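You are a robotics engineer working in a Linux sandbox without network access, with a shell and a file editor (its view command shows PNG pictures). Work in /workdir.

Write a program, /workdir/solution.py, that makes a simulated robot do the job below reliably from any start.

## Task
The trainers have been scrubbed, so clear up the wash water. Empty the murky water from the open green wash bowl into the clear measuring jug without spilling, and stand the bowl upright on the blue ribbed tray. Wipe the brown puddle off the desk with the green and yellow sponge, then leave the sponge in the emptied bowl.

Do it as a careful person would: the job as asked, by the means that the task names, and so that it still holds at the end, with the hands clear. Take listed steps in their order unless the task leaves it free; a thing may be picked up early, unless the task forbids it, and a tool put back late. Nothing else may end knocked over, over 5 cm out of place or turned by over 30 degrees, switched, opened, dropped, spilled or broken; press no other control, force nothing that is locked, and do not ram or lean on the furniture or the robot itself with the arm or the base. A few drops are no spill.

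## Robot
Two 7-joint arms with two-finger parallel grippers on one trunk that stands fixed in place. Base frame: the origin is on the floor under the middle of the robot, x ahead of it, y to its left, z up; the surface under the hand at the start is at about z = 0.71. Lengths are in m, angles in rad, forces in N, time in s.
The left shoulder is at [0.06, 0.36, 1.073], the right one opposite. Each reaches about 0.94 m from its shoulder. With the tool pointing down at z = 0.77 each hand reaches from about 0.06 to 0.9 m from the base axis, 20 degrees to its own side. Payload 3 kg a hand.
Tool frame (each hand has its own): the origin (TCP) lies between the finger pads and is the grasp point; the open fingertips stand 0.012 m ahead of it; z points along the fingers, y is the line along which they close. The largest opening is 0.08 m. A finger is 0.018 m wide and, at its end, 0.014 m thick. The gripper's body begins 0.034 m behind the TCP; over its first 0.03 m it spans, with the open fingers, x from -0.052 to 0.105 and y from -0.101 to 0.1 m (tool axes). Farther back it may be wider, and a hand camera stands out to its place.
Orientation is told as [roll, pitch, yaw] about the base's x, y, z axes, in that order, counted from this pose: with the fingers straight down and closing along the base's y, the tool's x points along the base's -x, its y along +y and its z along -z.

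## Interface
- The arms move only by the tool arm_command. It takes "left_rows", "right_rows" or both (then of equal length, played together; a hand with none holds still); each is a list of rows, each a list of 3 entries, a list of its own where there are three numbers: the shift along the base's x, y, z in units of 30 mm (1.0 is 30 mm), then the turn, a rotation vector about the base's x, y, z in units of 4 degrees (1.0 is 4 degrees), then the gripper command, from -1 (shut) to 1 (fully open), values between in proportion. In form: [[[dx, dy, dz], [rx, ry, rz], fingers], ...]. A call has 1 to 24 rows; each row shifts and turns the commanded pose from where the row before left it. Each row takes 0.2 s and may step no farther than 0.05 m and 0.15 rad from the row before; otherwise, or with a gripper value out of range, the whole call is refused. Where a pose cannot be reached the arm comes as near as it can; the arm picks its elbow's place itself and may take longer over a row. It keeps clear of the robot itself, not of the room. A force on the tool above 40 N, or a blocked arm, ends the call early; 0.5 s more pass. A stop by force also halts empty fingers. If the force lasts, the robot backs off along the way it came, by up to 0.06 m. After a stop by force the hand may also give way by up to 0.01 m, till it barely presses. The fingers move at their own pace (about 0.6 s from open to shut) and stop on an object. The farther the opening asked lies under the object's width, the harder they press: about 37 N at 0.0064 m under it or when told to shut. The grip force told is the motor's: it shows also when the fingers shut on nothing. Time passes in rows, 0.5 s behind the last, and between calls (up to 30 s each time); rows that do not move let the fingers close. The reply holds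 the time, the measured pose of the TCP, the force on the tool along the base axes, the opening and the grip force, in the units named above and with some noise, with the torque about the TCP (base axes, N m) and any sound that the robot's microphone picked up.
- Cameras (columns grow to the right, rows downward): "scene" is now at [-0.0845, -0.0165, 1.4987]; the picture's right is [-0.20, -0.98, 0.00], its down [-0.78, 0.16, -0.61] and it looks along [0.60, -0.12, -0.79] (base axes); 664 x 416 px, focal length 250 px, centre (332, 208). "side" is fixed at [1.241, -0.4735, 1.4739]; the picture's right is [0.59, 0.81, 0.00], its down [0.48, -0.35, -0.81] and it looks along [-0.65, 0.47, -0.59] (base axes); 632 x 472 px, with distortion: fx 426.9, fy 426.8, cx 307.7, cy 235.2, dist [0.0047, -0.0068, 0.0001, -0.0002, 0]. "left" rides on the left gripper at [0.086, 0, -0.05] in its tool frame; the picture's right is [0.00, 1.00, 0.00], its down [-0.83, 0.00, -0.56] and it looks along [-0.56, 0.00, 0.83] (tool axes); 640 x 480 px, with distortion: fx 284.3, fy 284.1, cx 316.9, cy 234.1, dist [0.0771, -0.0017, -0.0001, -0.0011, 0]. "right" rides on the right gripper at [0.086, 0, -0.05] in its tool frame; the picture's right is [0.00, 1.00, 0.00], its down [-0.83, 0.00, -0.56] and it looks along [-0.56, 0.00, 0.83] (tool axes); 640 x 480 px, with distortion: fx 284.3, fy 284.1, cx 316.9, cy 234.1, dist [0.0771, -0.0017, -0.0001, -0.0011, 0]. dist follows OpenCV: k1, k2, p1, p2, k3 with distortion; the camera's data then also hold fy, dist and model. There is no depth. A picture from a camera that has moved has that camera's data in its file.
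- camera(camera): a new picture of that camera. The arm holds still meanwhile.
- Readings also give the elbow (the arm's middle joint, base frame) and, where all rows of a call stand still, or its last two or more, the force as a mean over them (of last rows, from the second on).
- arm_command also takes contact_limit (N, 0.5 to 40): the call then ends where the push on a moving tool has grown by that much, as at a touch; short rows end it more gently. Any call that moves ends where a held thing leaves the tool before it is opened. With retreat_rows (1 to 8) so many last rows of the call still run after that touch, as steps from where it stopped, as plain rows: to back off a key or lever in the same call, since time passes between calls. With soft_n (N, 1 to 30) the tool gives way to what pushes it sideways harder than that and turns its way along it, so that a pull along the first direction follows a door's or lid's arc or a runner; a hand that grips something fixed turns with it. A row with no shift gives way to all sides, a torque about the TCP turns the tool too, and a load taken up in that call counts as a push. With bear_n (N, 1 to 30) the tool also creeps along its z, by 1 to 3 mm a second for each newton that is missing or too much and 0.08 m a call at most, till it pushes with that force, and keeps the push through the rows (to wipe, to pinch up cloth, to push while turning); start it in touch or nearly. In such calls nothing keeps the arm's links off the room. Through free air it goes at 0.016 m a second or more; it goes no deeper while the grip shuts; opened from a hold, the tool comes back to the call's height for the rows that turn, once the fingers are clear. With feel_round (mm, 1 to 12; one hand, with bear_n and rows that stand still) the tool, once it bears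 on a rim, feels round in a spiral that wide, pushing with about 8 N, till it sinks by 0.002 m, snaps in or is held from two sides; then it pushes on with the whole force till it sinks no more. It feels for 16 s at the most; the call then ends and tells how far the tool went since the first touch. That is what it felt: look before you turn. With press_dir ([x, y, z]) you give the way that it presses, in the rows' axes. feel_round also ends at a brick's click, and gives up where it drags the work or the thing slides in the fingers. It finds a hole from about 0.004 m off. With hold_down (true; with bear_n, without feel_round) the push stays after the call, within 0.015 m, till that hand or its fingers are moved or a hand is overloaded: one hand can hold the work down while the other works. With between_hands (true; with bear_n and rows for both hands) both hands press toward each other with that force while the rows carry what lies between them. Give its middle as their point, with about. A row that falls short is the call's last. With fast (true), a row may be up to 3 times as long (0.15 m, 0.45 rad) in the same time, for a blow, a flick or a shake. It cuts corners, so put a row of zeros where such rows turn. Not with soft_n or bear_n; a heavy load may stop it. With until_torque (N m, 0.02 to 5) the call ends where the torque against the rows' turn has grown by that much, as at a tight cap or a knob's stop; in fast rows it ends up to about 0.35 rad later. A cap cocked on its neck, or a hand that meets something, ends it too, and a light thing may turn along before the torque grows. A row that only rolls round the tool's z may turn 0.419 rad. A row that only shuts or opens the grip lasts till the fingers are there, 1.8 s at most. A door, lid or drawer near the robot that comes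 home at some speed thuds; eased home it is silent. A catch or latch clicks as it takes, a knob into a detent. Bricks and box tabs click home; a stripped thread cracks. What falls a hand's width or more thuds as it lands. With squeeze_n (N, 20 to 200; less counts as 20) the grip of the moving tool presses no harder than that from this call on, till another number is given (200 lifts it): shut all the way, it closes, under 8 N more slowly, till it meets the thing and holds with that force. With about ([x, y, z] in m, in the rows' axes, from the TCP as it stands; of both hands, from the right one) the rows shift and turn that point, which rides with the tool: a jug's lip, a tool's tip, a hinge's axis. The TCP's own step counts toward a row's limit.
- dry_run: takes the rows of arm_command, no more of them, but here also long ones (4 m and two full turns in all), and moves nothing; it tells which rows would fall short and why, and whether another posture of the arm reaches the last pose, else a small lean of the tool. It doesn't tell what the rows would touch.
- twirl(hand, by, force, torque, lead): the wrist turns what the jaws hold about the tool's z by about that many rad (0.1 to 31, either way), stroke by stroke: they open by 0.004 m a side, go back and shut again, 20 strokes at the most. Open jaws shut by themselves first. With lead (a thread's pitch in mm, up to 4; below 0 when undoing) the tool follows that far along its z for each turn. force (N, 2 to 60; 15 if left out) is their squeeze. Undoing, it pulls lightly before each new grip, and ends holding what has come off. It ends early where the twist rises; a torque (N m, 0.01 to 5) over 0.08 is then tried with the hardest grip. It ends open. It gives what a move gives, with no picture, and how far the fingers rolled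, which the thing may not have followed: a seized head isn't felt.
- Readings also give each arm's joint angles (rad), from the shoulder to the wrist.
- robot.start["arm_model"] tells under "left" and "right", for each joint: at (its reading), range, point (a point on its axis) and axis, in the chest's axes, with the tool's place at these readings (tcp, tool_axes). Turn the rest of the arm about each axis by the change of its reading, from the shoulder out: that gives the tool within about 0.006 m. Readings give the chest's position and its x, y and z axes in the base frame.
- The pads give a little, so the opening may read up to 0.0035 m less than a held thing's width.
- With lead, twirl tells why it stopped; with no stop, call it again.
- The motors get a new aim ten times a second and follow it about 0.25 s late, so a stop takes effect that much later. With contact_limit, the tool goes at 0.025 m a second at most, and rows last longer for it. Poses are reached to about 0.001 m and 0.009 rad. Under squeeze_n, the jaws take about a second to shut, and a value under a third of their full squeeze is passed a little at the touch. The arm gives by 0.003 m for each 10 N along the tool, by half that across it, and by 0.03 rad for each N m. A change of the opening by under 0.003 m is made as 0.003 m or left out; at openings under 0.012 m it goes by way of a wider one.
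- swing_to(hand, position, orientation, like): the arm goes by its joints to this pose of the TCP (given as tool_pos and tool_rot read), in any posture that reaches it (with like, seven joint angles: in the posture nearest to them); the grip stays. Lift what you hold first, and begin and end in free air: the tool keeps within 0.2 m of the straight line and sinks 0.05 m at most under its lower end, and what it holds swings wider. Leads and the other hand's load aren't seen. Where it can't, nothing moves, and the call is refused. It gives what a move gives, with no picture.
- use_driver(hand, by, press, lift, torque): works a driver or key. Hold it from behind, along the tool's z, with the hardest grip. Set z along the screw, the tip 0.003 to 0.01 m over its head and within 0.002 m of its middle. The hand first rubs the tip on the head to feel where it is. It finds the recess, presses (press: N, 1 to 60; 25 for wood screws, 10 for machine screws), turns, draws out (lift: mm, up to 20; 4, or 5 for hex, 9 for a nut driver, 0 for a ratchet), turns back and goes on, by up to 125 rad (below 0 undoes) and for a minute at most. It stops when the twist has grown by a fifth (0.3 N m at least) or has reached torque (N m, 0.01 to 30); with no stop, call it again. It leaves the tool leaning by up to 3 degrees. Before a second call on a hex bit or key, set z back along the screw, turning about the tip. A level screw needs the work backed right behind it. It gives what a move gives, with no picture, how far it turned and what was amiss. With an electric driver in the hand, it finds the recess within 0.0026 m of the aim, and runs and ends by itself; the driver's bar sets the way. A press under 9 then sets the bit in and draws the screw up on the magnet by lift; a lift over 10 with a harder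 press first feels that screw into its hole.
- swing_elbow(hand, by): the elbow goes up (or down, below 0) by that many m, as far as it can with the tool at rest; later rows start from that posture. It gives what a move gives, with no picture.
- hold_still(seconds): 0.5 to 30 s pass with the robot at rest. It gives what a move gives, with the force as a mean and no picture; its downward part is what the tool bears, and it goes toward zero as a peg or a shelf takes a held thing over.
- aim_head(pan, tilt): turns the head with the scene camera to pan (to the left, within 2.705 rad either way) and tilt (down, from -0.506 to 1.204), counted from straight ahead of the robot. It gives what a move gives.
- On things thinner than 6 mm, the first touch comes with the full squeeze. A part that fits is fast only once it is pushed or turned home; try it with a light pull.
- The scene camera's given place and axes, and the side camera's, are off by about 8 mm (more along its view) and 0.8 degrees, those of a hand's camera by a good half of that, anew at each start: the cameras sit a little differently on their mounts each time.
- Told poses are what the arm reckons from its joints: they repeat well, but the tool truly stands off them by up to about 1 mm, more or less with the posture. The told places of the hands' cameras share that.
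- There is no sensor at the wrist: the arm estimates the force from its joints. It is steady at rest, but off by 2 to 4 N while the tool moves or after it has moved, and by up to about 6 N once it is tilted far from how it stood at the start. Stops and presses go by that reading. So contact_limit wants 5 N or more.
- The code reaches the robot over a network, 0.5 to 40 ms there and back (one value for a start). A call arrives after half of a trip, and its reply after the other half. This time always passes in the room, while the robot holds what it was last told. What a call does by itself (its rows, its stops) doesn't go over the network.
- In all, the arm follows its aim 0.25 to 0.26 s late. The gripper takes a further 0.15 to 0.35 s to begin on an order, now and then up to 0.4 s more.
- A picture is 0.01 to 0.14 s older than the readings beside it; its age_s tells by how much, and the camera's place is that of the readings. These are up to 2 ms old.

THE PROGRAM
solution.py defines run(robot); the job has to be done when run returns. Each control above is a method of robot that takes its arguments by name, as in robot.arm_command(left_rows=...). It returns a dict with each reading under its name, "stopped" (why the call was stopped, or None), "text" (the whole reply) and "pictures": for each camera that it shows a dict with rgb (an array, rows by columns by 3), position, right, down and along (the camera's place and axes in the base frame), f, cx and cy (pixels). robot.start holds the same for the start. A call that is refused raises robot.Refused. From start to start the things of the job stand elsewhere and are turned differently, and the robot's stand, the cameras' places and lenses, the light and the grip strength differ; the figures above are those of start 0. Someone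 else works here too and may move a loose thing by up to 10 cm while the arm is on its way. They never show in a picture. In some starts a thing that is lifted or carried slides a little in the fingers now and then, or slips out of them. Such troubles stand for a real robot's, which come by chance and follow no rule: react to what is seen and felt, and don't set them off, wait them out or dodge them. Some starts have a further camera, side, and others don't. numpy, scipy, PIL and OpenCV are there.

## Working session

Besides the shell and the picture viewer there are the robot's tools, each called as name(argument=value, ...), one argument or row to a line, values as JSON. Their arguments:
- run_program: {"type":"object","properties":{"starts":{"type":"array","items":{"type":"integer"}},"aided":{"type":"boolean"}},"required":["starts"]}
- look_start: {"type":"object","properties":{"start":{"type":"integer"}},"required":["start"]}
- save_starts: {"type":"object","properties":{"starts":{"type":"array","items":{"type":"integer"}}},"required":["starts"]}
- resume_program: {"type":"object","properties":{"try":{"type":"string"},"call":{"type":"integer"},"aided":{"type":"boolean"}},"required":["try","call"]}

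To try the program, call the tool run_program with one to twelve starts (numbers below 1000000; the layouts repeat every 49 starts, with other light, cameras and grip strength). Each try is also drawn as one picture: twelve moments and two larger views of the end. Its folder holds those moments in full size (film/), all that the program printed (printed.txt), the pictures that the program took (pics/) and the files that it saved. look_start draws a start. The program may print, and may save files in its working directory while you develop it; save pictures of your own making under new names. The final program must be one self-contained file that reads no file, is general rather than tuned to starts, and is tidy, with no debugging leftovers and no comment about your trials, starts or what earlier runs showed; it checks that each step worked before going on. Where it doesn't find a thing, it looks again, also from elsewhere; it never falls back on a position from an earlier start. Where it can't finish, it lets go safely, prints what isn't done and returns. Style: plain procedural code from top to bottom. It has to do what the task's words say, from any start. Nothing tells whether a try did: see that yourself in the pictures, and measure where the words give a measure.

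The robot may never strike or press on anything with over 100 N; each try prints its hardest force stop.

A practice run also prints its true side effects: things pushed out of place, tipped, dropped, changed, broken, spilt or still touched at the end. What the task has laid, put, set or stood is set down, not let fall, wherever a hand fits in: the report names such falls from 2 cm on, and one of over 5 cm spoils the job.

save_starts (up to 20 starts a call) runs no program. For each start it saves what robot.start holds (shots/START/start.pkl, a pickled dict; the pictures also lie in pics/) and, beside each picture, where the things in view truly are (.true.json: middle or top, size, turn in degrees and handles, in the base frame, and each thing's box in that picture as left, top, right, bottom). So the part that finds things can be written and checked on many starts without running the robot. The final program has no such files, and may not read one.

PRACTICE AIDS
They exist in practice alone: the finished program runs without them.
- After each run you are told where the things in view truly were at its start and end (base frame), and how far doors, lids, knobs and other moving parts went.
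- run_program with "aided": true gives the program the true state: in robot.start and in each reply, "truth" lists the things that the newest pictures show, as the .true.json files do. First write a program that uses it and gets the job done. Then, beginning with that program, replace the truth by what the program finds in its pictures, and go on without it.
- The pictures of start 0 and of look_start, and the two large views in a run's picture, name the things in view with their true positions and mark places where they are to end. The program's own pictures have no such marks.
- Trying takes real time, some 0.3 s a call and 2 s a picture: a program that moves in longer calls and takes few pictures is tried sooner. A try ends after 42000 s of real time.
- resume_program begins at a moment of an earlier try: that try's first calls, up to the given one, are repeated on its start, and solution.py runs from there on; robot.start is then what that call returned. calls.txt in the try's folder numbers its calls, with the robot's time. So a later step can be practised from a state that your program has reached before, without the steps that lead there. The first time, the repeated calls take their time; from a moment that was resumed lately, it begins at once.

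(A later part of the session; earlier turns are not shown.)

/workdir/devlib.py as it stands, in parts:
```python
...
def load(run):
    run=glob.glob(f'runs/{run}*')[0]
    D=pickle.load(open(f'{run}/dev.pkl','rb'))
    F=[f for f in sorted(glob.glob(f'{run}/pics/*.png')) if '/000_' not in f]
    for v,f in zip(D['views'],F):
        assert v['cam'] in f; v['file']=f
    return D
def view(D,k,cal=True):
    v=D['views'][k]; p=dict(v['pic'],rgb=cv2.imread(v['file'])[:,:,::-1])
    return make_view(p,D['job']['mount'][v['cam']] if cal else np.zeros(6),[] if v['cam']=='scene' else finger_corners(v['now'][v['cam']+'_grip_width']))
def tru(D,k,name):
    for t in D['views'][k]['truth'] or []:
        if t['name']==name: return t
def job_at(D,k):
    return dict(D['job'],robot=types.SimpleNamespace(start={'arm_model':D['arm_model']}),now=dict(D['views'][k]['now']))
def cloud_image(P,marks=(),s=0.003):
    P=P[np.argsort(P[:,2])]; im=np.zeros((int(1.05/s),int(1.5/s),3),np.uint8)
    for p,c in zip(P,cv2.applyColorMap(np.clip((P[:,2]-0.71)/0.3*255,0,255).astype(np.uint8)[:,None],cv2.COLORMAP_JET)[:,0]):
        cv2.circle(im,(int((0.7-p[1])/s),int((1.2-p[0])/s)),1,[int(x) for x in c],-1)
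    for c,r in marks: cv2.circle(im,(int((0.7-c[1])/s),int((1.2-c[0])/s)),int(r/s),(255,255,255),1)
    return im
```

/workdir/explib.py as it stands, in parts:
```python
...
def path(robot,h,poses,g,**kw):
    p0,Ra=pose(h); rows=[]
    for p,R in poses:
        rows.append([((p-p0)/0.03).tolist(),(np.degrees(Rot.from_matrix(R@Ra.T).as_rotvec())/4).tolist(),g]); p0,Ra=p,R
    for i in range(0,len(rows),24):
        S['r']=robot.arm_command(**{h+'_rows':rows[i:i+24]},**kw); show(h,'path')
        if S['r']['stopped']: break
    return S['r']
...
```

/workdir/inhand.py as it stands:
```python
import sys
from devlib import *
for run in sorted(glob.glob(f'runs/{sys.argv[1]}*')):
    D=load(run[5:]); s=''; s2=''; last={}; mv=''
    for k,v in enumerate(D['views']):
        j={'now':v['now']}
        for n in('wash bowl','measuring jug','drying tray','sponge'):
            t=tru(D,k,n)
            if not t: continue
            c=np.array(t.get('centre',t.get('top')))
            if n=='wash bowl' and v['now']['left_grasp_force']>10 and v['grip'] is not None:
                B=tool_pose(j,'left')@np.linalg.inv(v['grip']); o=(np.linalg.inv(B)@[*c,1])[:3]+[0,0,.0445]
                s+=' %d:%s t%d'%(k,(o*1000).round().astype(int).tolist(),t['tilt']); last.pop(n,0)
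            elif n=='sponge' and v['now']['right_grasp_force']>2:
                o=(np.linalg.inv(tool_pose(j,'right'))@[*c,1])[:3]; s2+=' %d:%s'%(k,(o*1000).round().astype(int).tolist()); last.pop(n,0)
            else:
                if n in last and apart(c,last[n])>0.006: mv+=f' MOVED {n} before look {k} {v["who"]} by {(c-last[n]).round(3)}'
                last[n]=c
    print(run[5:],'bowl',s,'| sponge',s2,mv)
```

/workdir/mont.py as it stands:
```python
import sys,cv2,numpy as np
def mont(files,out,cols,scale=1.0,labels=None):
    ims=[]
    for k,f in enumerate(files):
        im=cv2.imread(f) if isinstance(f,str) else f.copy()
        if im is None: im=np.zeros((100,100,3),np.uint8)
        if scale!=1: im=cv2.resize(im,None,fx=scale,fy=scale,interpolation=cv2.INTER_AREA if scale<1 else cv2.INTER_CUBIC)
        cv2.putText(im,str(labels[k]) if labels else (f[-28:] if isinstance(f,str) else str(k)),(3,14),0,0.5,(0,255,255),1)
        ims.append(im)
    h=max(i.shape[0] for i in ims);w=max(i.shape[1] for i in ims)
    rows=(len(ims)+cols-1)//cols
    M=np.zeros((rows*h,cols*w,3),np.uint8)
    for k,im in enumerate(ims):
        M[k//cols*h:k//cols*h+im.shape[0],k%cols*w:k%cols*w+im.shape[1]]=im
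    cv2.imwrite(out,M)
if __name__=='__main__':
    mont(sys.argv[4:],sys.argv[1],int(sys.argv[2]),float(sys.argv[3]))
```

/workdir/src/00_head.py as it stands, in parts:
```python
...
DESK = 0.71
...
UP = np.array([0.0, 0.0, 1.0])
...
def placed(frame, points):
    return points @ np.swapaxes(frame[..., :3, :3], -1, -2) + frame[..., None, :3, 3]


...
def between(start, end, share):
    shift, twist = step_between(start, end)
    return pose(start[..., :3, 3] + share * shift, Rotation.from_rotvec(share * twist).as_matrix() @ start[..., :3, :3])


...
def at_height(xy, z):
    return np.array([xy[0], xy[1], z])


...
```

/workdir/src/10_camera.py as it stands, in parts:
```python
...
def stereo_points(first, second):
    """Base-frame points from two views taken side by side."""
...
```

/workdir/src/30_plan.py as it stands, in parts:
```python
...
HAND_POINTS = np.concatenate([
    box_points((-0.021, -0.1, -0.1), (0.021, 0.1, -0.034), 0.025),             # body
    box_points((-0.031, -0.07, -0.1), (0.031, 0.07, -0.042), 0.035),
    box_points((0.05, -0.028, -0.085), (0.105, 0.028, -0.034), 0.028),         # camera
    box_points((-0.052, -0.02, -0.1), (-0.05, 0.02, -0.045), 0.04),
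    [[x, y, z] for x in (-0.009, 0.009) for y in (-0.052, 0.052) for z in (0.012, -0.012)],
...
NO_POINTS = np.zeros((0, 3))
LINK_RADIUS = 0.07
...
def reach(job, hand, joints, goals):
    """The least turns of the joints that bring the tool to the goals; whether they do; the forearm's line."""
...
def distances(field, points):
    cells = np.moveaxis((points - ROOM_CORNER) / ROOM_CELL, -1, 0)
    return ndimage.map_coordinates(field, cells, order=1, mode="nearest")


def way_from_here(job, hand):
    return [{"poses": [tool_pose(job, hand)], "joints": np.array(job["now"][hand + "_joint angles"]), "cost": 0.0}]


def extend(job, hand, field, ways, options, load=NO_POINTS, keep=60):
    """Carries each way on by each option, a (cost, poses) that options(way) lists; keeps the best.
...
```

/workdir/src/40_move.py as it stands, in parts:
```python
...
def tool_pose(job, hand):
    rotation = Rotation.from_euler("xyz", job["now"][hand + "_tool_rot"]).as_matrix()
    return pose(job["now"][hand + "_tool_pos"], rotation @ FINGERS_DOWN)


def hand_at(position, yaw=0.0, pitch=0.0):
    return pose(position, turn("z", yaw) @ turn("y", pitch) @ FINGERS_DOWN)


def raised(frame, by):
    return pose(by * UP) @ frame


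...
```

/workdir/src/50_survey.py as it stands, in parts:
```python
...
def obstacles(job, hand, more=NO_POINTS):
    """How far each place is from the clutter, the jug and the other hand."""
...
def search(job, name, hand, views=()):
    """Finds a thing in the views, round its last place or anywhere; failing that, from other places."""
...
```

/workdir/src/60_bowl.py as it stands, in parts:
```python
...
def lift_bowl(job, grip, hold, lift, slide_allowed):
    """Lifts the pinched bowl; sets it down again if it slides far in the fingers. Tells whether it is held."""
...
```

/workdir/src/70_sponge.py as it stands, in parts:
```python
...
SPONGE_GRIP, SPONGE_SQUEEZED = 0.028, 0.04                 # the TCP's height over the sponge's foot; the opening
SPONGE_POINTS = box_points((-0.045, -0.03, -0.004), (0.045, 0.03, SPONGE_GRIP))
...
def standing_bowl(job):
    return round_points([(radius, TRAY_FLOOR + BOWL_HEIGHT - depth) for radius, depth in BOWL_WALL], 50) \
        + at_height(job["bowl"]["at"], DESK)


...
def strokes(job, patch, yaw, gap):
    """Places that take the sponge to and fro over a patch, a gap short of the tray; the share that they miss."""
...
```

```bash
cd /workdir
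f(){ grep -v "^LOOK" runs/023_start$1/log.txt | cut -c1-230 | sed -n "/== $2/,\$p" | head -$3; echo; }; f 116 stand_bowl 22; f 120 take_sponge 40 | grep -v "views_from" | tail -28; f 131 leave_sponge 14;  python3 inhand.py 023 | grep -E "120|124|130|116" | cut -c1-900
```

```text
== stand_bowl 111.7
 extend 60 0.1s 3.21 [ 0.16  0.83  0.66  1.88 -0.42  0.64 -3.01]
  play left 15  t 115.6 [0.6431, 0.0645, 0.9526] [13.0, -0.0, 157.0] F [2.2, 0.2, -0.4] T [0.1, 0.17, 0.19] w 0.0031 39.2 q [-0.21, 0.56, 0.73, 1.78, -0.17, 0.93, -3.01]  
  play left 15  t 119.1 [0.4775, -0.1016, 0.9532] [13.0, 0.0, 130.0] F [1.5, -1.2, 0.2] T [0.15, 0.11, 0.15] w 0.0031 39.2 q [-0.02, 0.54, 0.9, 1.9, -0.24, 0.92, -3.07]  
   oblong score 0.84
 find tray 1 {'at': [0.4387, -0.1445], 'heading': -90.0}
  play left 9  t 121.6 [0.4771, -0.103, 0.823] [13.0, 0.0, 130.0] F [0.5, 0.2, 1.0] T [0.23, -0.02, 0.14] w 0.0031 38.8 q [0.12, 0.76, 0.71, 1.9, -0.38, 0.7, -3.02]  
 rim_in_fingers slide -1 roll 1.5
  play left 3  t 122.8 [0.4776, -0.1023, 0.8029] [13.0, 0.0, 130.0] F [1.7, -0.3, 1.7] T [0.17, -0.11, -0.07] w 0.0031 38.9 q [0.14, 0.8, 0.68, 1.9, -0.4, 0.67, -3.02]  
  play left 17 {'contact_limit': 6} t 126.0 [0.4787, -0.1024, 0.7835] [14.0, -0.0, 130.0] F [2.7, -0.2, 2.1] T [0.02, 0.14, 0.06] w 0.0031 38.4 q [0.15, 0.84, 0.67, 1.87, -0.42, 0.65, -3.02] stopped in row 13 (left hand): the forc
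  play left 5  t 127.9 [0.4782, -0.1025, 0.7831] [13.0, -0.0, 130.0] F [2.3, 0.1, 1.9] T [0.1, 0.14, 0.08] w 0.0476 0.1 q [0.16, 0.84, 0.66, 1.87, -0.42, 0.65, -3.01]  
  play left 6  t 129.6 [0.4919, -0.0908, 0.8608] [13.0, -0.0, 130.0] F [3.2, 0.6, 0.6] T [0.01, 0.21, 0.05] w 0.0476 0.0 q [0.05, 0.7, 0.77, 1.9, -0.35, 0.78, -3.06]  
   rim score 0.68
 find bowl 1 {'at': [0.4157, -0.1502]}
  play left 6  t 131.4 [0.4914, -0.0908, 1.0113] [13.0, -0.0, 130.0] F [1.7, -1.7, 2.2] T [0.17, 0.05, -0.11] w 0.0476 0.1 q [-0.09, 0.48, 0.96, 1.83, -0.18, 1.05, -3.11]  
  play left 19  t 135.3 [0.4643, 0.0966, 1.0622] [9.0, 6.0, 66.0] F [1.7, 0.1, 1.6] T [0.1, 0.03, -0.12] w 0.0796 0.1 q [-0.65, 1.72, 2.08, 2.06, -1.25, 2.1, -3.64]  
== put_back 135.3

  play right 3  t 151.7 [0.4652, -0.3202, 1.1296] [0.0, 14.0, 0.0] F [3.0, 0.5, 1.7] T [0.06, 0.46, 0.18] w 0.0801 0.1 q [-0.51, -0.37, 0.52, 2.21, 0.18, 1.5, -0.08]  
  play right 10  t 154.3 [0.4198, -0.42, 1.1499] [-0.0, -0.0, 45.0] F [1.7, 1.7, -1.4] T [-0.06, 0.49, -0.1] w 0.0801 0.1 q [-0.4, -0.63, 0.19, 2.45, 0.12, 1.31, -1.06]  
   oblong score 0.91
 find sponge 4 {'at': [0.6503, -0.3836], 'heading': -70.0}
 extend 60 0.1s 6.45 [-0.39  0.75  0.32  1.99 -0.48  0.48  1.29]
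  play right 22  t 159.8 [0.6503, -0.3834, 0.9381] [0.0, 0.0, -58.0] F [-0.4, 0.6, 0.2] T [-0.21, -0.01, 0.14] w 0.0801 0.0 q [-0.48, 0.32, 0.45, 2.05, -0.19, 0.82, 1.1]  
  play right 5  t 161.3 [0.6502, -0.3835, 0.828] [0.0, 0.0, -58.0] F [1.7, 0.1, -0.9] T [0.09, 0.11, 0.05] w 0.0801 0.2 q [-0.43, 0.54, 0.38, 2.05, -0.34, 0.61, 1.2]  
   oblong score 0.91
 find sponge 1 {'at': [0.6508, -0.3831], 'heading': -70.0}
  play right 3  t 162.5 [0.6511, -0.3829, 0.7831] [0.0, -0.0, -58.0] F [0.1, 0.7, 1.8] T [-0.05, 0.08, 0.11] w 0.0801 0.0 q [-0.4, 0.64, 0.34, 2.03, -0.41, 0.54, 1.25]  
  play right 23 {'contact_limit': 6} t 167.6 [0.6514, -0.3836, 0.737] [0.0, 0.0, -58.0] F [2.3, 1.6, -0.3] T [-0.21, 0.28, 0.15] w 0.0801 0.0 q [-0.36, 0.74, 0.29, 1.98, -0.44, 0.47, 1.27]  
  play right 5  t 170.5 [0.6516, -0.3834, 0.7376] [1.0, -0.0, -58.0] F [-0.1, 0.1, 2.4] T [-0.15, 0.28, 0.07] w 0.0403 6.8 q [-0.36, 0.74, 0.29, 1.99, -0.44, 0.46, 1.27]  
  play right 3  t 171.6 [0.6504, -0.3836, 0.7777] [-0.0, 0.0, -58.0] F [1.7, 0.9, -0.8] T [0.02, 0.27, -0.13] w 0.0403 5.9 q [-0.39, 0.65, 0.33, 2.02, -0.39, 0.54, 1.24]  
== wipe 171.6
   rim score 0.51
 find jug 1 {'at': [0.5167, 0.1276]}
   oblong score 0.64
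 find tray 1 {'at': [0.3638, -0.1288], 'heading': -90.0}
 extend 0 0.1s
== put_back 171.6
  play right 8  t 174.0 [0.6505, -0.3836, 0.8573] [-0.0, 0.0, -58.0] F [1.3, 1.5, -0.9] T [-0.32, 0.3, -0.11] w 0.0403 6.1 q [-0.44, 0.48, 0.4, 2.05, -0.29, 0.67, 1.17]  
  play right 3  t 175.1 [0.6505, -0.3833, 0.8579] [0.0, 0.0, -58.0] F [0.8, 0.1, -0.3] T [-0.12, 0.19, -0.05] w 0.0403 6.4 q [-0.44, 0.47, 0.4, 2.06, -0.29, 0.66, 1.17]  
  play right 8  t 177.2 [0.6509, -0.3834, 0.9382] [0.0, 0.0, -58.0] F [0.7, 1.3, -0.9] T [-0.1, 0.09, -0.18] w 0.0403 6.3 q [-0.5, 0.32, 0.48, 2.05, -0.2, 0.81, 1.11]  
  play right 18  t 181.3 [0.6509, -0.3834, 0.758] [-0.0, -0.0, -58.0] F [1.1, 0.8, -0.3] T [-0.3, 0.13, 0.03] w 0.0403 6.0 q [-0.37, 0.7, 0.31, 2.0, -0.42, 0.51, 1.25]  
  play right 12 {'contact_limit': 6} t 184.2 [0.652, -0.3827, 0.7362] [-0.0, -0.0, -58.0] F [1.4, 1.7, 4.2] T [-0.13, 0.19, 0.13] w 0.0406 7.8 q [-0.35, 0.75, 0.28, 1.98, -0.44, 0.47, 1.26]  
  play right 5  t 186.3 [0.6523, -0.3825, 0.7366] [-0.0, -0.0, -58.0] F [1.7, 1.5, -0.1] T [-0.18, 0.11, 0.04] w 0.0722 0.1 q [-0.35, 0.74, 0.28, 1.98, -0.44, 0.47, 1.26]  
  play right 8  t 188.4 [0.6516, -0.383, 0.8553] [-0.0, 0.0, -58.0] F [1.5, 1.0, -0.9] T [-0.15, 0.36, -0.25] w 0.0722 0.1 q [-0.42, 0.48, 0.38, 2.05, -0.29, 0.66, 1.17]  

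== leave_sponge 182.0
   rim score 0.77
 find bowl 1 {'at': [0.343, -0.1257]}
 extend 0 0.0s
== put_back 182.0
  play right 8  t 184.4 [0.6569, -0.1535, 1.0297] [-0.0, 1.0, 2.0] F [0.4, 0.6, -0.5] T [0.04, -0.12, -0.02] w 0.0412 5.6 q [-0.08, 0.32, 0.46, 1.78, -0.16, 1.08, 0.4]  
  play right 10  t 187.0 [0.6585, -0.1522, 1.0305] [0.0, -0.0, -18.0] F [0.7, 0.2, -0.3] T [0.04, -0.07, 0.11] w 0.0412 5.5 q [-0.04, 0.31, 0.41, 1.79, -0.14, 1.06, 0.74]  
  play right 24  t 192.3 [0.6526, -0.3745, 0.9386] [0.0, -0.0, -18.0] F [0.8, 0.2, -0.7] T [0.06, 0.01, 0.03] w 0.0412 5.9 q [-0.33, 0.31, 0.31, 2.04, -0.13, 0.81, 0.38]  
  play right 18  t 196.4 [0.6527, -0.3746, 0.7573] [0.0, 0.0, -18.0] F [-0.2, -0.2, 0.6] T [0.21, -0.16, 0.08] w 0.0412 5.6 q [-0.23, 0.68, 0.19, 2.01, -0.26, 0.48, 0.46]  
  play right 12 {'contact_limit': 6} t 199.4 [0.6527, -0.3744, 0.7366] [0.0, -0.0, -18.0] F [0.7, 0.3, 3.2] T [0.08, 0.08, 0.11] w 0.0415 7.0 q [-0.24, 0.73, 0.19, 1.99, -0.3, 0.45, 0.49]  
  play right 5  t 201.3 [0.6531, -0.3744, 0.7347] [-0.0, 0.0, -18.0] F [-0.3, 0.9, -1.1] T [-0.06, -0.04, 0.09] w 0.0715 0.1 q [-0.24, 0.74, 0.19, 1.98, -0.29, 0.46, 0.48]  
  play right 8  t 203.4 [0.6533, -0.3744, 0.8548] [-0.0, 0.0, -18.0] F [0.3, 1.6, -0.4] T [-0.06, -0.06, 0.06] w 0.0715 0.0 q [-0.29, 0.47, 0.27, 2.05, -0.2, 0.65, 0.42]  

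023_start116 bowl  17:[-1, -2, 0] t0 18:[-1, -2, -2] t1 19:[-1, -2, -2] t1 20:[-1, -2, -3] t1 21:[-1, -2, -3] t1 22:[-1, -3, -2] t23 23:[-1, -3, -2] t23 24:[-1, -2, -2] t1 25:[0, -2, -2] t1 26:[-1, -2, -2] t1 | sponge  
023_start120 bowl  17:[-1, 1, -1] t0 18:[-1, 2, -2] t2 19:[-1, 1, -2] t4 20:[-1, 1, -2] t4 21:[-1, 1, -2] t24 22:[-1, 1, -3] t24 23:[-1, 3, -2] t4 24:[-1, 2, -3] t4 25:[-1, 3, -2] t4 | sponge  32:[-1, 0, 14] 33:[-1, 0, 14] 
023_start124 bowl  17:[0, 1, -1] t0 24:[0, -1, -1] t0 25:[-1, -2, -2] t1 26:[0, -2, -3] t2 27:[0, -2, -3] t2 28:[0, -2, -3] t23 29:[0, -2, -3] t23 30:[0, -1, -4] t2 31:[0, -1, -4] t1 32:[-1, -1, -4] t1 | sponge  39:[0, 0, 17] 40:[0, 0, 17] 41:[0, 0, 17] 42:[0, 0, 17] 43:[0, 0, 17] 
023_start130 bowl  17:[0, 0, -1] t0 18:[0, 1, -2] t1 19:[0, 1, -3] t2 20:[0, 1, -3] t2 21:[0, 0, -2] t23 22:[0, 0, -2] t23 23:[0, 1, -2] t2 24:[-1, 1, -2] t2 25:[0, 1, -3] t2 | sponge  36:[-3, 0, 14] 37:[-3, 0, 14] 38:[-3, 0, 13] 39:[-3, 0, 13] 40:[-3, 0, 13] 41:[-3, -1, 13] 42:[-3, -1, 13] 43:[-3, 0, 14] 
```

```bash
cd /workdir && cat >> devlib.py <<'EOF'
def explain(job,hand,field,poses,load=NO_POINTS):
    joints=np.array([job['now'][hand+'_joint angles']]); last=tool_pose(job,hand)
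    limits=np.array(job["robot"].start["arm_model"][hand]["range"]); limits[3,0]=.55
    body=np.concatenate([HAND_POINTS,load])
    for p in poses:
        for sh in np.linspace(0,1,7)[1:]:
            g=between(last,p,sh)[None]; joints,ok,fa=reach(job,hand,joints,g); P=placed(g,body)[0]; d=distances(field,P)
            if sh in(.5,1): print('   ',g[0,:3,3].round(3),'ok' if ok[0] else 'MISS','room %.0f at %s %s'%(d.min()*1e3,P[d.argmin()].round(3),'load' if d.argmin()>=len(HAND_POINTS) else 'hand'),'arm %.0f'%((distances(field,fa).min()-LINK_RADIUS)*1e3),'x %.2f'%P[:,0].min(),'play %.2f'%np.minimum(joints-limits[:,0],limits[:,1]-joints).min(),joints[0].round(2))
        last=p
EOF
cat > t11.py <<'EOF'
from devlib import *
D=load('023_start120'); job=job_at(D,len(D['views'])-1); print(job['tray'],job['jug'],job['bowl'],job['puddle'].mean(0))
print(np.array(D['arm_model']['right']['range']).T)
field=obstacles(job,'right',standing_bowl(job)); tool=tool_pose(job,'right')
for yaw in(-90,0):
    track,missed=strokes(job,job['puddle'],yaw,.004); low=hand_at(at_height(track[0],DESK+SPONGE_GRIP-.004),yaw)
    explain(job,'right',field,[raised(tool,.1),raised(low,.13),low],SPONGE_POINTS)
a=cloud_image(job['clutter']['right'],[(job['sponge']['at'],.045),(job['puddle'].mean(0),.04)],0.002)[50:500,200:750]
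D=load('023_start131'); job=job_at(D,len(D['views'])-1); print(job['bowl'])
field=obstacles(job,'right'); tool=tool_pose(job,'right'); rim=at_height(job['bowl']['at'],.806)
for yaw in(0,90):
    low=hand_at(rim-.03*UP,yaw); explain(job,'right',field,[tool,raised(low,.11),low])
b=cloud_image(job['clutter']['right'],[(job['bowl']['at'],.0825),(job['puddle'].mean(0),.04)],0.002)[50:500,200:750]
mont([a,b],'v/a.png',2)
EOF
python3 t11.py
```

```text
{'at': array([ 0.3687, -0.1496]), 'heading': -90.0} {'at': array([0.5176, 0.104 ]), 'heading': np.int64(205)} {'at': array([ 0.3734, -0.1595])} [ 0.6196 -0.1546]
[[-2.8623 -1.7279 -2.8623  0.1047 -2.8623 -0.576  -3.6477]
 [ 2.8623  1.7279  2.8623  3.0369  2.8623  3.1241  2.0769]]
    [ 0.65  -0.384  0.828] ok room 34 at [ 0.699 -0.406  0.799] load arm 206 x 0.55 play 0.88 [-0.43  0.54  0.39  2.05 -0.34  0.62  1.2 ]
    [ 0.65  -0.384  0.878] ok room 52 at [ 0.699 -0.406  0.849] load arm 252 x 0.55 play 0.92 [-0.46  0.44  0.43  2.06 -0.28  0.71  1.16]
    [ 0.632 -0.269  0.871] ok room 81 at [ 0.673 -0.304  0.843] load arm 233 x 0.53 play 0.44 [-0.26  0.42  0.42  2.1  -0.27  0.67  1.63]
    [ 0.614 -0.154  0.864] ok room 75 at [ 0.562 -0.145  0.852] hand arm 204 x 0.51 play -0.04 [-0.04  0.46  0.4   2.06 -0.28  0.67  2.12]
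    [ 0.614 -0.154  0.799] ok room 20 at [ 0.599 -0.109  0.771] load arm 145 x 0.51 play -0.09 [ 0.01  0.6   0.34  2.04 -0.36  0.56  2.17]
    [ 0.614 -0.154  0.734] ok room 2 at [ 0.514 -0.175  0.768] hand arm 89 x 0.51 play -0.13 [ 0.06  0.75  0.27  1.99 -0.42  0.46  2.21]
    [ 0.65  -0.384  0.828] ok room 34 at [ 0.699 -0.406  0.799] load arm 206 x 0.55 play 0.88 [-0.43  0.54  0.39  2.05 -0.34  0.62  1.2 ]
    [ 0.65  -0.384  0.878] ok room 52 at [ 0.699 -0.406  0.849] load arm 252 x 0.55 play 0.92 [-0.46  0.44  0.43  2.06 -0.28  0.71  1.16]
    [ 0.632 -0.269  0.871] ok room 71 at [ 0.686 -0.264  0.843] load arm 235 x 0.53 play 0.94 [-0.39  0.45  0.55  2.1  -0.37  0.69  0.91]
    [ 0.614 -0.154  0.864] ok room 67 at [ 0.569 -0.139  0.836] load arm 207 x 0.51 play 0.99 [-0.28  0.53  0.65  2.05 -0.49  0.72  0.68]
    [ 0.614 -0.154  0.799] ok room 22 at [ 0.605 -0.169  0.771] load arm 150 x 0.51 play 1.02 [-0.21  0.66  0.56  2.02 -0.59  0.62  0.75]
    [ 0.614 -0.154  0.734] ok room 3 at [ 0.509 -0.154  0.768] hand arm 94 x 0.51 play 0.92 [-0.14  0.8   0.46  1.96 -0.68  0.53  0.8 ]
{'at': array([ 0.3244, -0.1263])}
    [ 0.658 -0.153  0.95 ] ok room 245 at [ 0.683 -0.252  0.984] hand arm 380 x 0.55 play 1.18 [-0.07  0.42  0.44  1.86 -0.22  0.92  0.44]
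    [ 0.658 -0.153  0.95 ] ok room 245 at [ 0.683 -0.252  0.984] hand arm 380 x 0.55 play 1.18 [-0.07  0.42  0.44  1.86 -0.22  0.92  0.44]
    [ 0.491 -0.14   0.918] ok room 229 at [ 0.51  -0.039  0.952] hand arm 361 x 0.39 play 0.60 [-0.08  0.07  0.55  2.44 -0.06  0.65  0.5 ]
    [ 0.324 -0.126  0.886] ok room 230 at [ 0.345 -0.026  0.92 ] hand arm 388 x 0.22 play 0.17 [ 0.12 -0.24  0.68  2.86  0.33  0.49  0.5 ]
    [ 0.324 -0.126  0.831] ok room 223 at [ 0.345 -0.026  0.865] hand arm 350 x 0.22 play 0.17 [-0.04  0.02  0.75  2.87 -0.05  0.26  0.76]
    [ 0.324 -0.126  0.776] ok room 216 at [ 0.345 -0.226  0.81 ] hand arm 278 x 0.22 play 0.26 [ 0.19  0.28  0.35  2.78 -0.77  0.14  1.29]
    [ 0.658 -0.153  0.95 ] ok room 245 at [ 0.683 -0.252  0.984] hand arm 380 x 0.55 play 1.18 [-0.07  0.42  0.44  1.86 -0.22  0.92  0.44]
    [ 0.658 -0.153  0.95 ] ok room 245 at [ 0.683 -0.252  0.984] hand arm 380 x 0.55 play 1.18 [-0.07  0.42  0.44  1.86 -0.22  0.92  0.44]
    [ 0.491 -0.14   0.918] ok room 237 at [ 0.522 -0.182  0.906] hand arm 360 x 0.40 play 0.60 [-0.19  0.08  0.66  2.44 -0.08  0.65 -0.28]
    [ 0.324 -0.126  0.886] ok room 266 at [ 0.352 -0.231  0.92 ] hand arm 387 x 0.22 play 0.18 [ 0.06 -0.26  0.76  2.86  0.37  0.5  -1.11]
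    [ 0.324 -0.126  0.831] ok room 232 at [ 0.352 -0.231  0.865] hand arm 350 x 0.22 play 0.17 [-0.14  0.02  0.85  2.87 -0.05  0.26 -0.81]
    [ 0.324 -0.126  0.776] ok room 208 at [ 0.352 -0.231  0.81 ] hand arm 275 x 0.22 play 0.27 [ 0.12  0.29  0.41  2.77 -0.84  0.15 -0.23]
```

View /workdir/v/a.png

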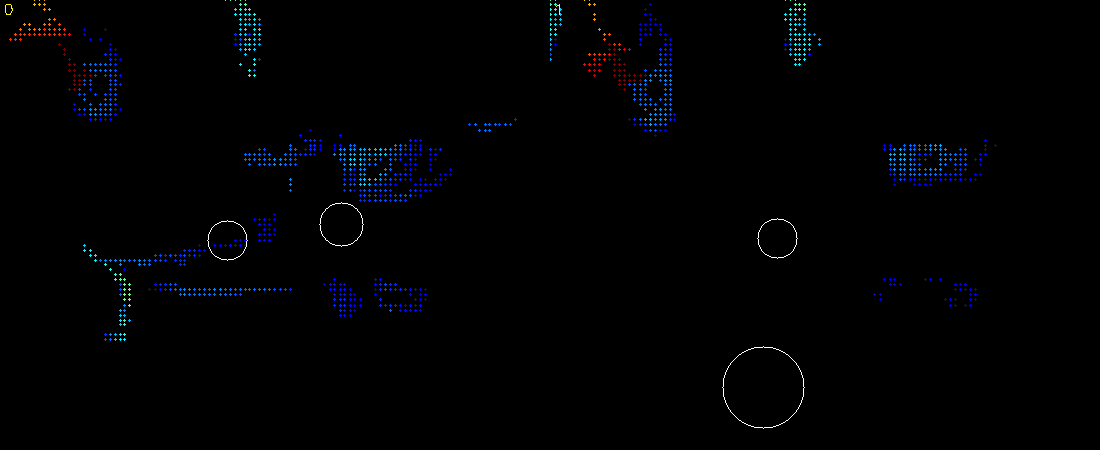

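```bash
cd /workdir && cat > t11.py <<'EOF'
from devlib import *
D=load('023_start131'); job=job_at(D,len(D['views'])-1)
field=obstacles(job,'right'); tool=tool_pose(job,'right'); rim=at_height(job['bowl']['at'],.806)
print([ (v['who'],v['cam']) for v in D['views'][-3:]], job['now']['right_joint angles'])
for yaw in(0,90):
    low=hand_at(rim-.03*UP,yaw)
    for poses in([tool],[tool,raised(low,.11)],[tool,raised(low,.11),low]): print(len(extend(job,'right',field,way_from_here(job,'right'),lambda _:[(0,poses)])),end=' ')
joints=np.array([job['now']['right_joint angles']]); last=tool
for p,n in((raised(low,.11),9),(low,3)):
    for sh in np.arange(1,n+1)/n:
        joints,ok,_=reach(job,'right',joints,between(last,p,sh)[None]); print(ok,joints.round(2))
    last=p
for r in sorted(glob.glob('runs/023_*')):
    D=load(r[5:]); V=D['views']; s=''
    idx=[k for k in range(len(V)-3) if V[k]['who']=='views_from' and abs(V[k]['now'][V[k]['cam']+'_tool_pos'][0]-.54)<.005 and abs(V[k]['now'][V[k]['cam']+'_tool_pos'][2]-1.16)<.005]
    for k in idx:
        for a in(k,k+2):
            P=stereo_points(view(D,a),view(D,a+1)); P=P[(np.abs(P[:,2]-DESK)<.08)&(P[:,0]>.3)&(P[:,0]<.9)&(np.abs(P[:,1]+.1)<.45)]
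            h,e=np.histogram(P[:,2]-DESK,np.arange(-.08,.08,.002)); h=ndimage.gaussian_filter1d(h*1.,2)
            s+=' %s%+3.0f'%(V[a]['cam'][0],(e[h.argmax()]+.001)*1e3)
    print(r[5:],s,'ages',[V[k]['pic'].get('age_s') for k in idx[-1]+np.arange(4)])
EOF
python3 t11.py
```

```text
[('seen_by_head', 'scene'), ('brown_remains', 'right'), ('seen_by_head', 'scene')] [-0.066, 0.422, 0.44, 1.857, -0.22, 0.918, 0.436]
1 1 0 1 1 0 [ True] [[-0.1   0.34  0.49  2.   -0.21  0.85  0.29]]
[ True] [[-0.14  0.27  0.53  2.14 -0.19  0.79  0.14]]
[ True] [[-0.16  0.19  0.58  2.26 -0.16  0.73 -0.02]]
[ True] [[-0.18  0.11  0.63  2.38 -0.11  0.68 -0.19]]
[ True] [[-0.19  0.04  0.68  2.49 -0.04  0.62 -0.37]]
[ True] [[-0.17 -0.04  0.72  2.6   0.05  0.58 -0.56]]
[ True] [[-0.12 -0.12  0.74  2.69  0.16  0.55 -0.75]]
[ True] [[-0.03 -0.19  0.74  2.78  0.26  0.52 -0.93]]
[ True] [[ 0.08 -0.25  0.73  2.86  0.36  0.49 -1.1 ]]
[ True] [[-0.03 -0.08  0.81  2.87  0.19  0.33 -0.98]]
[False] [[-0.03  0.11  0.66  2.85 -0.37  0.21 -0.58]]
[ True] [[ 0.13  0.29  0.4   2.77 -0.81  0.15 -0.25]]
023_start106  l -9 l +3 r -9 r +3 r -3 r +3 ages [0.032, 0.028, 0.047, 0.034]
023_start116  l-13 l +3 r -3 r +7 ages [0.014, 0.032, 0.037, 0.045]
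023_start120  l-13 l +1 r +3 r -5 r-11 r+11 ages [0.107, 0.088, 0.115, 0.096]
023_start124  l -5 l +5 r +5 r +5 l +1 l +5 r +1 r +3 ages [0.053, 0.033, 0.025, 0.049]
023_start125  l +1 l +7 r +5 r +3 r +3 r +5 ages [0.02, 0.025, 0.029, 0.045]
023_start126  l +5 l +7 r +3 r -3 r +1 r +9 ages [0.04, 0.044, 0.036, 0.04]
023_start127  l -9 l +7 r +5 r +3 r+11 r +7 ages [0.024, 0.027, 0.053, 0.055]
023_start128  l -1 l+15 r +5 r -3 r -1 r+11 ages [0.084, 0.095, 0.085, 0.096]
023_start129  l +3 l +1 r +3 r +9 r +9 r +5 ages [0.042, 0.022, 0.022, 0.045]
023_start130  l +3 l +5 r +1 r+15 r -1 r+17 r +3 r +7 ages [0.094, 0.09, 0.085, 0.104]
023_start131  l -1 l -3 r -3 r+11 r -3 r +5 ages [0.104, 0.102, 0.108, 0.116]
023_start132  l +1 l +5 r -5 r +5 r -1 r +3 ages [0.049, 0.032, 0.046, 0.03]
```

```bash
cd /workdir
f(){ grep -v "^LOOK" runs/$1/log.txt | cut -c1-230 | sed -n "/== $2/,\$p" | grep -v -E "extend|score" | head -$3; echo; }; f 023_start124 take_bowl 16; grep LOOK runs/023_start124/log.txt | sed -n '17,20p' | cut -c1-90; f 023_start120 take_bowl 14; for r in runs/01[678]_* runs/023_*; do echo -n "$(basename $r) "; grep -A1 "play left 23 {'contact" $r/log.txt | sed -n 2p | awk '{for(i=1;i<=NF;i++) if($i=="w") print $(i+1),$(i+2), $9,$10,$11}'; done | column -c 200
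```

```text
== take_bowl 51.5
  play left 16  t 63.4 [0.7273, 0.5093, 0.9413] [-13.0, 0.0, -6.0] F [-3.3, 2.3, 2.7] T [-0.15, -0.29, 0.18] w 0.048 0.0 q [-0.43, 0.6, 0.2, 1.55, 0.12, 1.08, -0.42]  
  play left 4  t 64.7 [0.7261, 0.4888, 0.8544] [-13.0, 0.0, -6.0] F [-2.7, 3.2, 1.1] T [-0.27, -0.24, 0.21] w 0.048 0.1 q [-0.4, 0.71, 0.19, 1.61, 0.11, 0.92, -0.42]  
 find bowl 1 {'at': [0.7165, 0.3956]}
 find jug 1 {'at': [0.6748, 0.135]}
  play left 3  t 65.9 [0.7251, 0.4806, 0.8191] [-13.0, -0.0, -6.0] F [-1.6, 1.8, 0.5] T [0.02, -0.07, 0.02] w 0.048 0.0 q [-0.38, 0.76, 0.19, 1.62, 0.11, 0.85, -0.42]  
  play left 23 {'contact_limit': 6} t 71.0 [0.7257, 0.4712, 0.7755] [-13.0, 0.0, -6.0] F [0.4, 1.7, 1.5] T [-0.09, 0.02, 0.14] w 0.048 0.1 q [-0.36, 0.84, 0.18, 1.6, 0.1, 0.78, -0.42]  
  play left 5  t 73.3 [0.7252, 0.4707, 0.7763] [-13.0, -0.0, -6.0] F [-0.7, 0.4, 3.6] T [-0.49, -0.1, -0.01] w 0.0043 43.8 q [-0.37, 0.84, 0.19, 1.6, 0.11, 0.78, -0.43]  
 rim_in_fingers slide -1 roll 0.0
  play left 3  t 74.6 [0.7242, 0.4702, 0.8058] [-12.0, 0.0, -6.0] F [-1.4, 1.1, 2.9] T [-0.19, 0.07, -0.05] w 0.0037 43.5 q [-0.36, 0.78, 0.18, 1.63, 0.1, 0.82, -0.41]  
== recover 76.4
  play left 5  t 78.3 [0.7247, 0.4703, 0.8826] [-13.0, 0.0, -6.0] F [-0.5, 1.2, -0.1] T [-0.08, -0.08, -0.01] w 0.0477 0.0 q [-0.37, 0.65, 0.19, 1.63, 0.12, 0.95, -0.38]  
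  play left 5  t 79.8 [0.7244, 0.4707, 0.9603] [-13.0, 0.0, -6.0] F [-2.7, 3.1, -0.8] T [-0.4, -0.23, 0.07] w 0.0477 0.1 q [-0.38, 0.54, 0.2, 1.6, 0.13, 1.09, -0.36]  
== look_again 79.8
  play left 13  t 82.9 [0.5398, 0.3204, 1.1592] [0.0, -15.0, -0.0] F [-0.5, 0.4, 1.3] T [0.04, -0.07, -0.02] w 0.0797 0.0 q [-0.25, -0.41, 0.3, 2.33, 0.13, 0.95, -0.02]  
  play left 3  t 84.0 [0.5607, 0.2672, 1.1803] [0.0, -15.0, -0.0] F [-0.7, 1.5, 0.7] T [0.01, -0.09, -0.07] w 0.0797 0.0 q [-0.23, -0.34, 0.39, 2.2, 0.1, 1.0, 0.1]  

LOOK 16 scene seen_by_head 64.7 | bowl [0.716, 0.396, 0.755] 0 -78.0 |  jug [0.69, 0.12, 0
LOOK 17 left lift_bowl 73.3 | bowl [0.718, 0.396, 0.755] 0 -77.0 |  jug [0.69, 0.12, 0.782
LOOK 18 left views_from 82.9 | bowl [0.737, 0.378, 0.755] 0 -10.0 |  jug [0.69, 0.12, 0.78
LOOK 19 left views_from 84.0 | bowl [0.737, 0.378, 0.755] 0 -10.0 |  jug [0.69, 0.12, 0.78
== take_bowl 51.7
  play left 18  t 61.8 [0.6051, 0.3107, 1.0456] [-6.0, 5.0, -127.0] F [-0.8, 0.7, 0.7] T [-0.22, -0.06, 0.04] w 0.0479 0.0 q [-0.05, 0.05, 0.18, 2.07, -0.17, 1.08, -2.0]  
  play left 18  t 66.0 [0.7883, 0.2016, 0.9419] [-13.0, 0.0, 150.0] F [0.2, -0.3, -0.6] T [0.09, 0.0, 0.07] w 0.0479 0.2 q [0.02, 0.74, 0.32, 1.36, -0.5, 1.06, -3.16]  
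  play left 4  t 67.2 [0.7998, 0.2195, 0.8534] [-13.0, 0.0, 150.0] F [0.5, -1.1, 1.6] T [0.14, 0.06, 0.03] w 0.0479 0.1 q [0.02, 0.89, 0.28, 1.33, -0.55, 0.94, -3.14]  
 find bowl 1 {'at': [0.8466, 0.2983]}
 find jug 1 {'at': [0.5156, 0.1273]}
  play left 3  t 68.4 [0.8041, 0.2248, 0.8191] [-13.0, 0.0, 150.0] F [-0.9, -0.6, 1.7] T [-0.01, 0.04, 0.11] w 0.0479 0.1 q [0.03, 0.96, 0.27, 1.29, -0.57, 0.9, -3.14]  
  play left 23 {'contact_limit': 6} t 73.5 [0.8084, 0.2342, 0.7757] [-13.0, 0.0, 150.0] F [0.0, 0.7, 0.9] T [-0.17, 0.17, 0.04] w 0.0479 0.1 q [0.02, 1.05, 0.26, 1.24, -0.58, 0.86, -3.14]  
  play left 5  t 75.8 [0.8088, 0.2343, 0.7765] [-13.0, 0.0, 150.0] F [2.1, 0.3, 2.9] T [0.27, 0.02, -0.12] w 0.0039 38.0 q [0.03, 1.05, 0.25, 1.24, -0.58, 0.86, -3.14]  
 rim_in_fingers slide 4 roll -3.0
  play left 3  t 77.0 [0.8084, 0.2326, 0.8041] [-12.0, -0.0, 150.0] F [-0.5, -0.4, -4.9] T [-0.32, 0.21, 0.1] w 0.0039 38.0 q [0.01, 1.01, 0.28, 1.25, -0.55, 0.91, -3.16]  
  play left 9  t 79.3 [0.8094, 0.233, 0.8862] [-14.0, 0.0, 150.0] F [-0.8, 0.0, -5.5] T [-0.53, 0.25, -0.07] w 0.0039 38.5 q [0.0, 0.86, 0.3, 1.29, -0.55, 1.0, -3.17]  
  play left 13  t 82.4 [0.7684, 0.1211, 0.9155] [-13.0, 0.0, 150.0] F [-0.7, 0.6, -4.3] T [-0.35, 0.22, 0.0] w 0.0039 38.4 q [0.13, 0.8, 0.34, 1.32, -0.54, 1.07, -3.03]  
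  play left 4  t 83.7 [0.7679, 0.1205, 0.9526] [-13.0, -0.0, 150.0] F [-0.9, -0.7, -4.0] T [-0.31, 0.27, 0.13] w 0.0039 38.0 q [0.13, 0.76, 0.35, 1.29, -0.52, 1.14, -3.05]  
bash: column: command not found
```

```bash
cd /workdir && python3 - <<'EOF'
import re
from devlib import *
for r in sorted(glob.glob('runs/01[678]_*')+glob.glob('runs/023*')):
    L=open(r+'/log.txt').read().splitlines(); out=[]
    for i,l in enumerate(L):
        if "play left 23 {'contact" in l:
            m=re.search(r"\] (\[[^\]]*\]) F.* w (\S+) (\S+)",L[i+1]); out.append(f"{m.group(2)} {m.group(3)} {m.group(1)}")
    D=load(r[5:]); t=tru(D,0,'wash bowl')
    print(r[5:],t['yaw'],out,'SLIP' if any('recover' in l for l in L) else '', [l[-75:] for l in L if 'left the' in l or 'held thing' in l][:1])
D=load('023_start125'); E=load('023_start124')
mont([cv2.resize(cv2.imread(X['views'][k]['file']),(426,320)) for X,k in((D,17),(D,18),(D,21),(E,17),(E,24),(E,25))],'v/a.png',3)
EOF
```

```text
Traceback (most recent call last):
  File "<stdin>", line 7, in <module>
AttributeError: 'NoneType' object has no attribute 'group'
```

View /workdir/v/a.png

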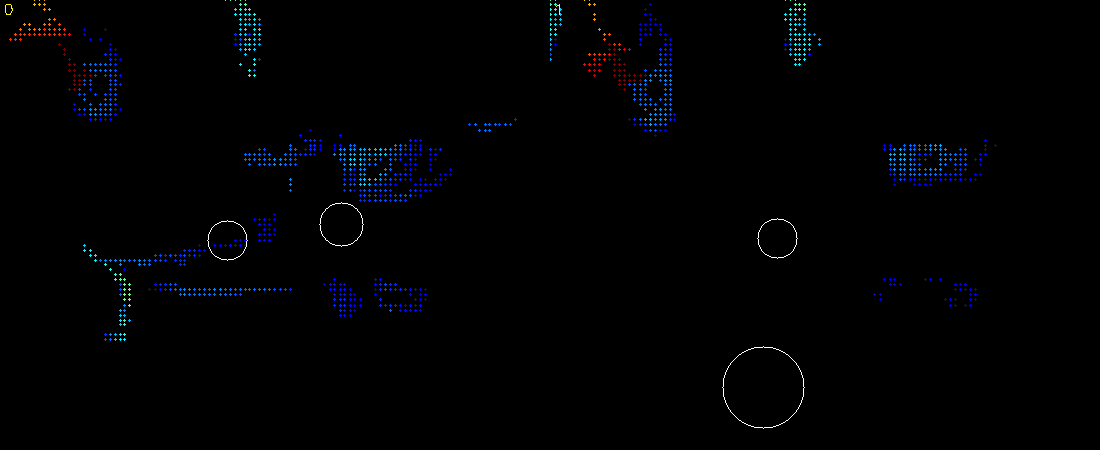

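```bash
cd /workdir && cat > t12.py <<'EOF'
import re
from devlib import *
for r in sorted(glob.glob('runs/01[678]_*')+glob.glob('runs/02[3-9]*')):
    if not os.path.exists(r+'/log.txt'): continue
    L=open(r+'/log.txt').read().splitlines(); out=[]
    for i,l in enumerate(L):
        m=re.search(r"play left 5 .*\] (\[[^\]]*\]) F.* w (\S+) (\S+)",l)
        if m and float(m.group(3))>20: out.append(f"{m.group(2)} {m.group(3)} yaw {m.group(1).split()[-1][:-1]}")
    print(r[5:],out,'SLIP' if any('recover' in l for l in L) else '', [l[:12]+l[-60:] for l in L if 'left the' in l or 'held thing' in l][:1])
D=load('023_start125'); E=load('023_start124')
mont([cv2.resize(cv2.imread(X['views'][k]['file']),(426,320)) for X,k in((D,17),(D,18),(D,21),(E,17),(E,24),(E,25))],'v/a.png',3)
EOF
python3 t12.py
```

```text
016_start0 ['0.0043 37.1 yaw 30.0']  []
016_start101 ['0.0033 34.3 yaw -6.0']  ['  play rightrow 6 (right hand): the held thing left the tool; the comma ']
016_start102 ['0.0038 29.7 yaw 18.0']  []
016_start103 ['0.0029 37.8 yaw 6.0']  []
016_start104 ['0.0036 30.1 yaw 18.0']  []
016_start105 ['0.0033 36.2 yaw 18.0']  []
016_start65 ['0.0031 38.0 yaw -114.0']  ['  play rightrow 6 (right hand): the held thing left the tool; the comma ']
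016_start85 ['0.0038 27.8 yaw -6.0']  []
017_start101 ['0.0036 33.6 yaw -6.0']  []
017_start106 []  []
017_start107 ['0.0031 37.8 yaw 18.0']  []
017_start108 ['0.003 39.1 yaw 6.0']  []
017_start109 ['0.0042 29.6 yaw 18.0']  []
017_start110 ['0.0042 32.0 yaw -30.0']  []
017_start111 ['0.0043 34.2 yaw 30.0']  []
017_start112 ['0.004 37.7 yaw 18.0']  []
017_start113 ['0.003 41.1 yaw 6.0']  []
017_start65 ['0.0031 38.6 yaw -114.0']  []
018_start100 ['0.0032 31.0 yaw 18.0']  []
018_start106 ['0.0043 35.1 yaw -162.0']  []
018_start115 ['0.0036 37.1 yaw 18.0']  []
018_start116 []  []
018_start117 ['0.0044 43.9 yaw 6.0']  []
018_start118 ['0.0043 29.6 yaw -138.0']  []
018_start119 ['0.004 43.0 yaw 30.0']  []
018_start120 ['0.0042 38.3 yaw 30.0'] SLIP []
018_start121 ['0.0043 41.7 yaw 17.0']  []
018_start122 ['0.0031 38.3 yaw 30.0']  []
018_start123 ['0.0035 37.8 yaw -138.0']  []
018_start99 ['0.0031 39.2 yaw -6.0']  []
023_start106 ['0.0038 35.1 yaw -150.0', '0.0038 35.2 yaw -172.0', '0.0038 35.0 yaw -172.0']  []
023_start116 ['0.0031 38.9 yaw -114.0']  []
023_start120 ['0.0039 38.0 yaw 150.0']  []
023_start124 ['0.0043 43.8 yaw -6.0', '0.0037 44.3 yaw -6.0'] SLIP []
023_start125 ['0.004 38.9 yaw -29.0']  []
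023_start126 ['0.0042 39.1 yaw 6.0']  []
023_start127 ['0.0042 39.9 yaw 30.0']  []
023_start128 ['0.0031 39.2 yaw 30.0']  []
023_start129 ['0.0042 31.0 yaw 30.0']  []
023_start130 ['0.0044 32.1 yaw 6.0']  []
023_start131 ['0.0042 29.3 yaw 18.0']  []
023_start132 ['0.0044 32.2 yaw 30.0']  []
```

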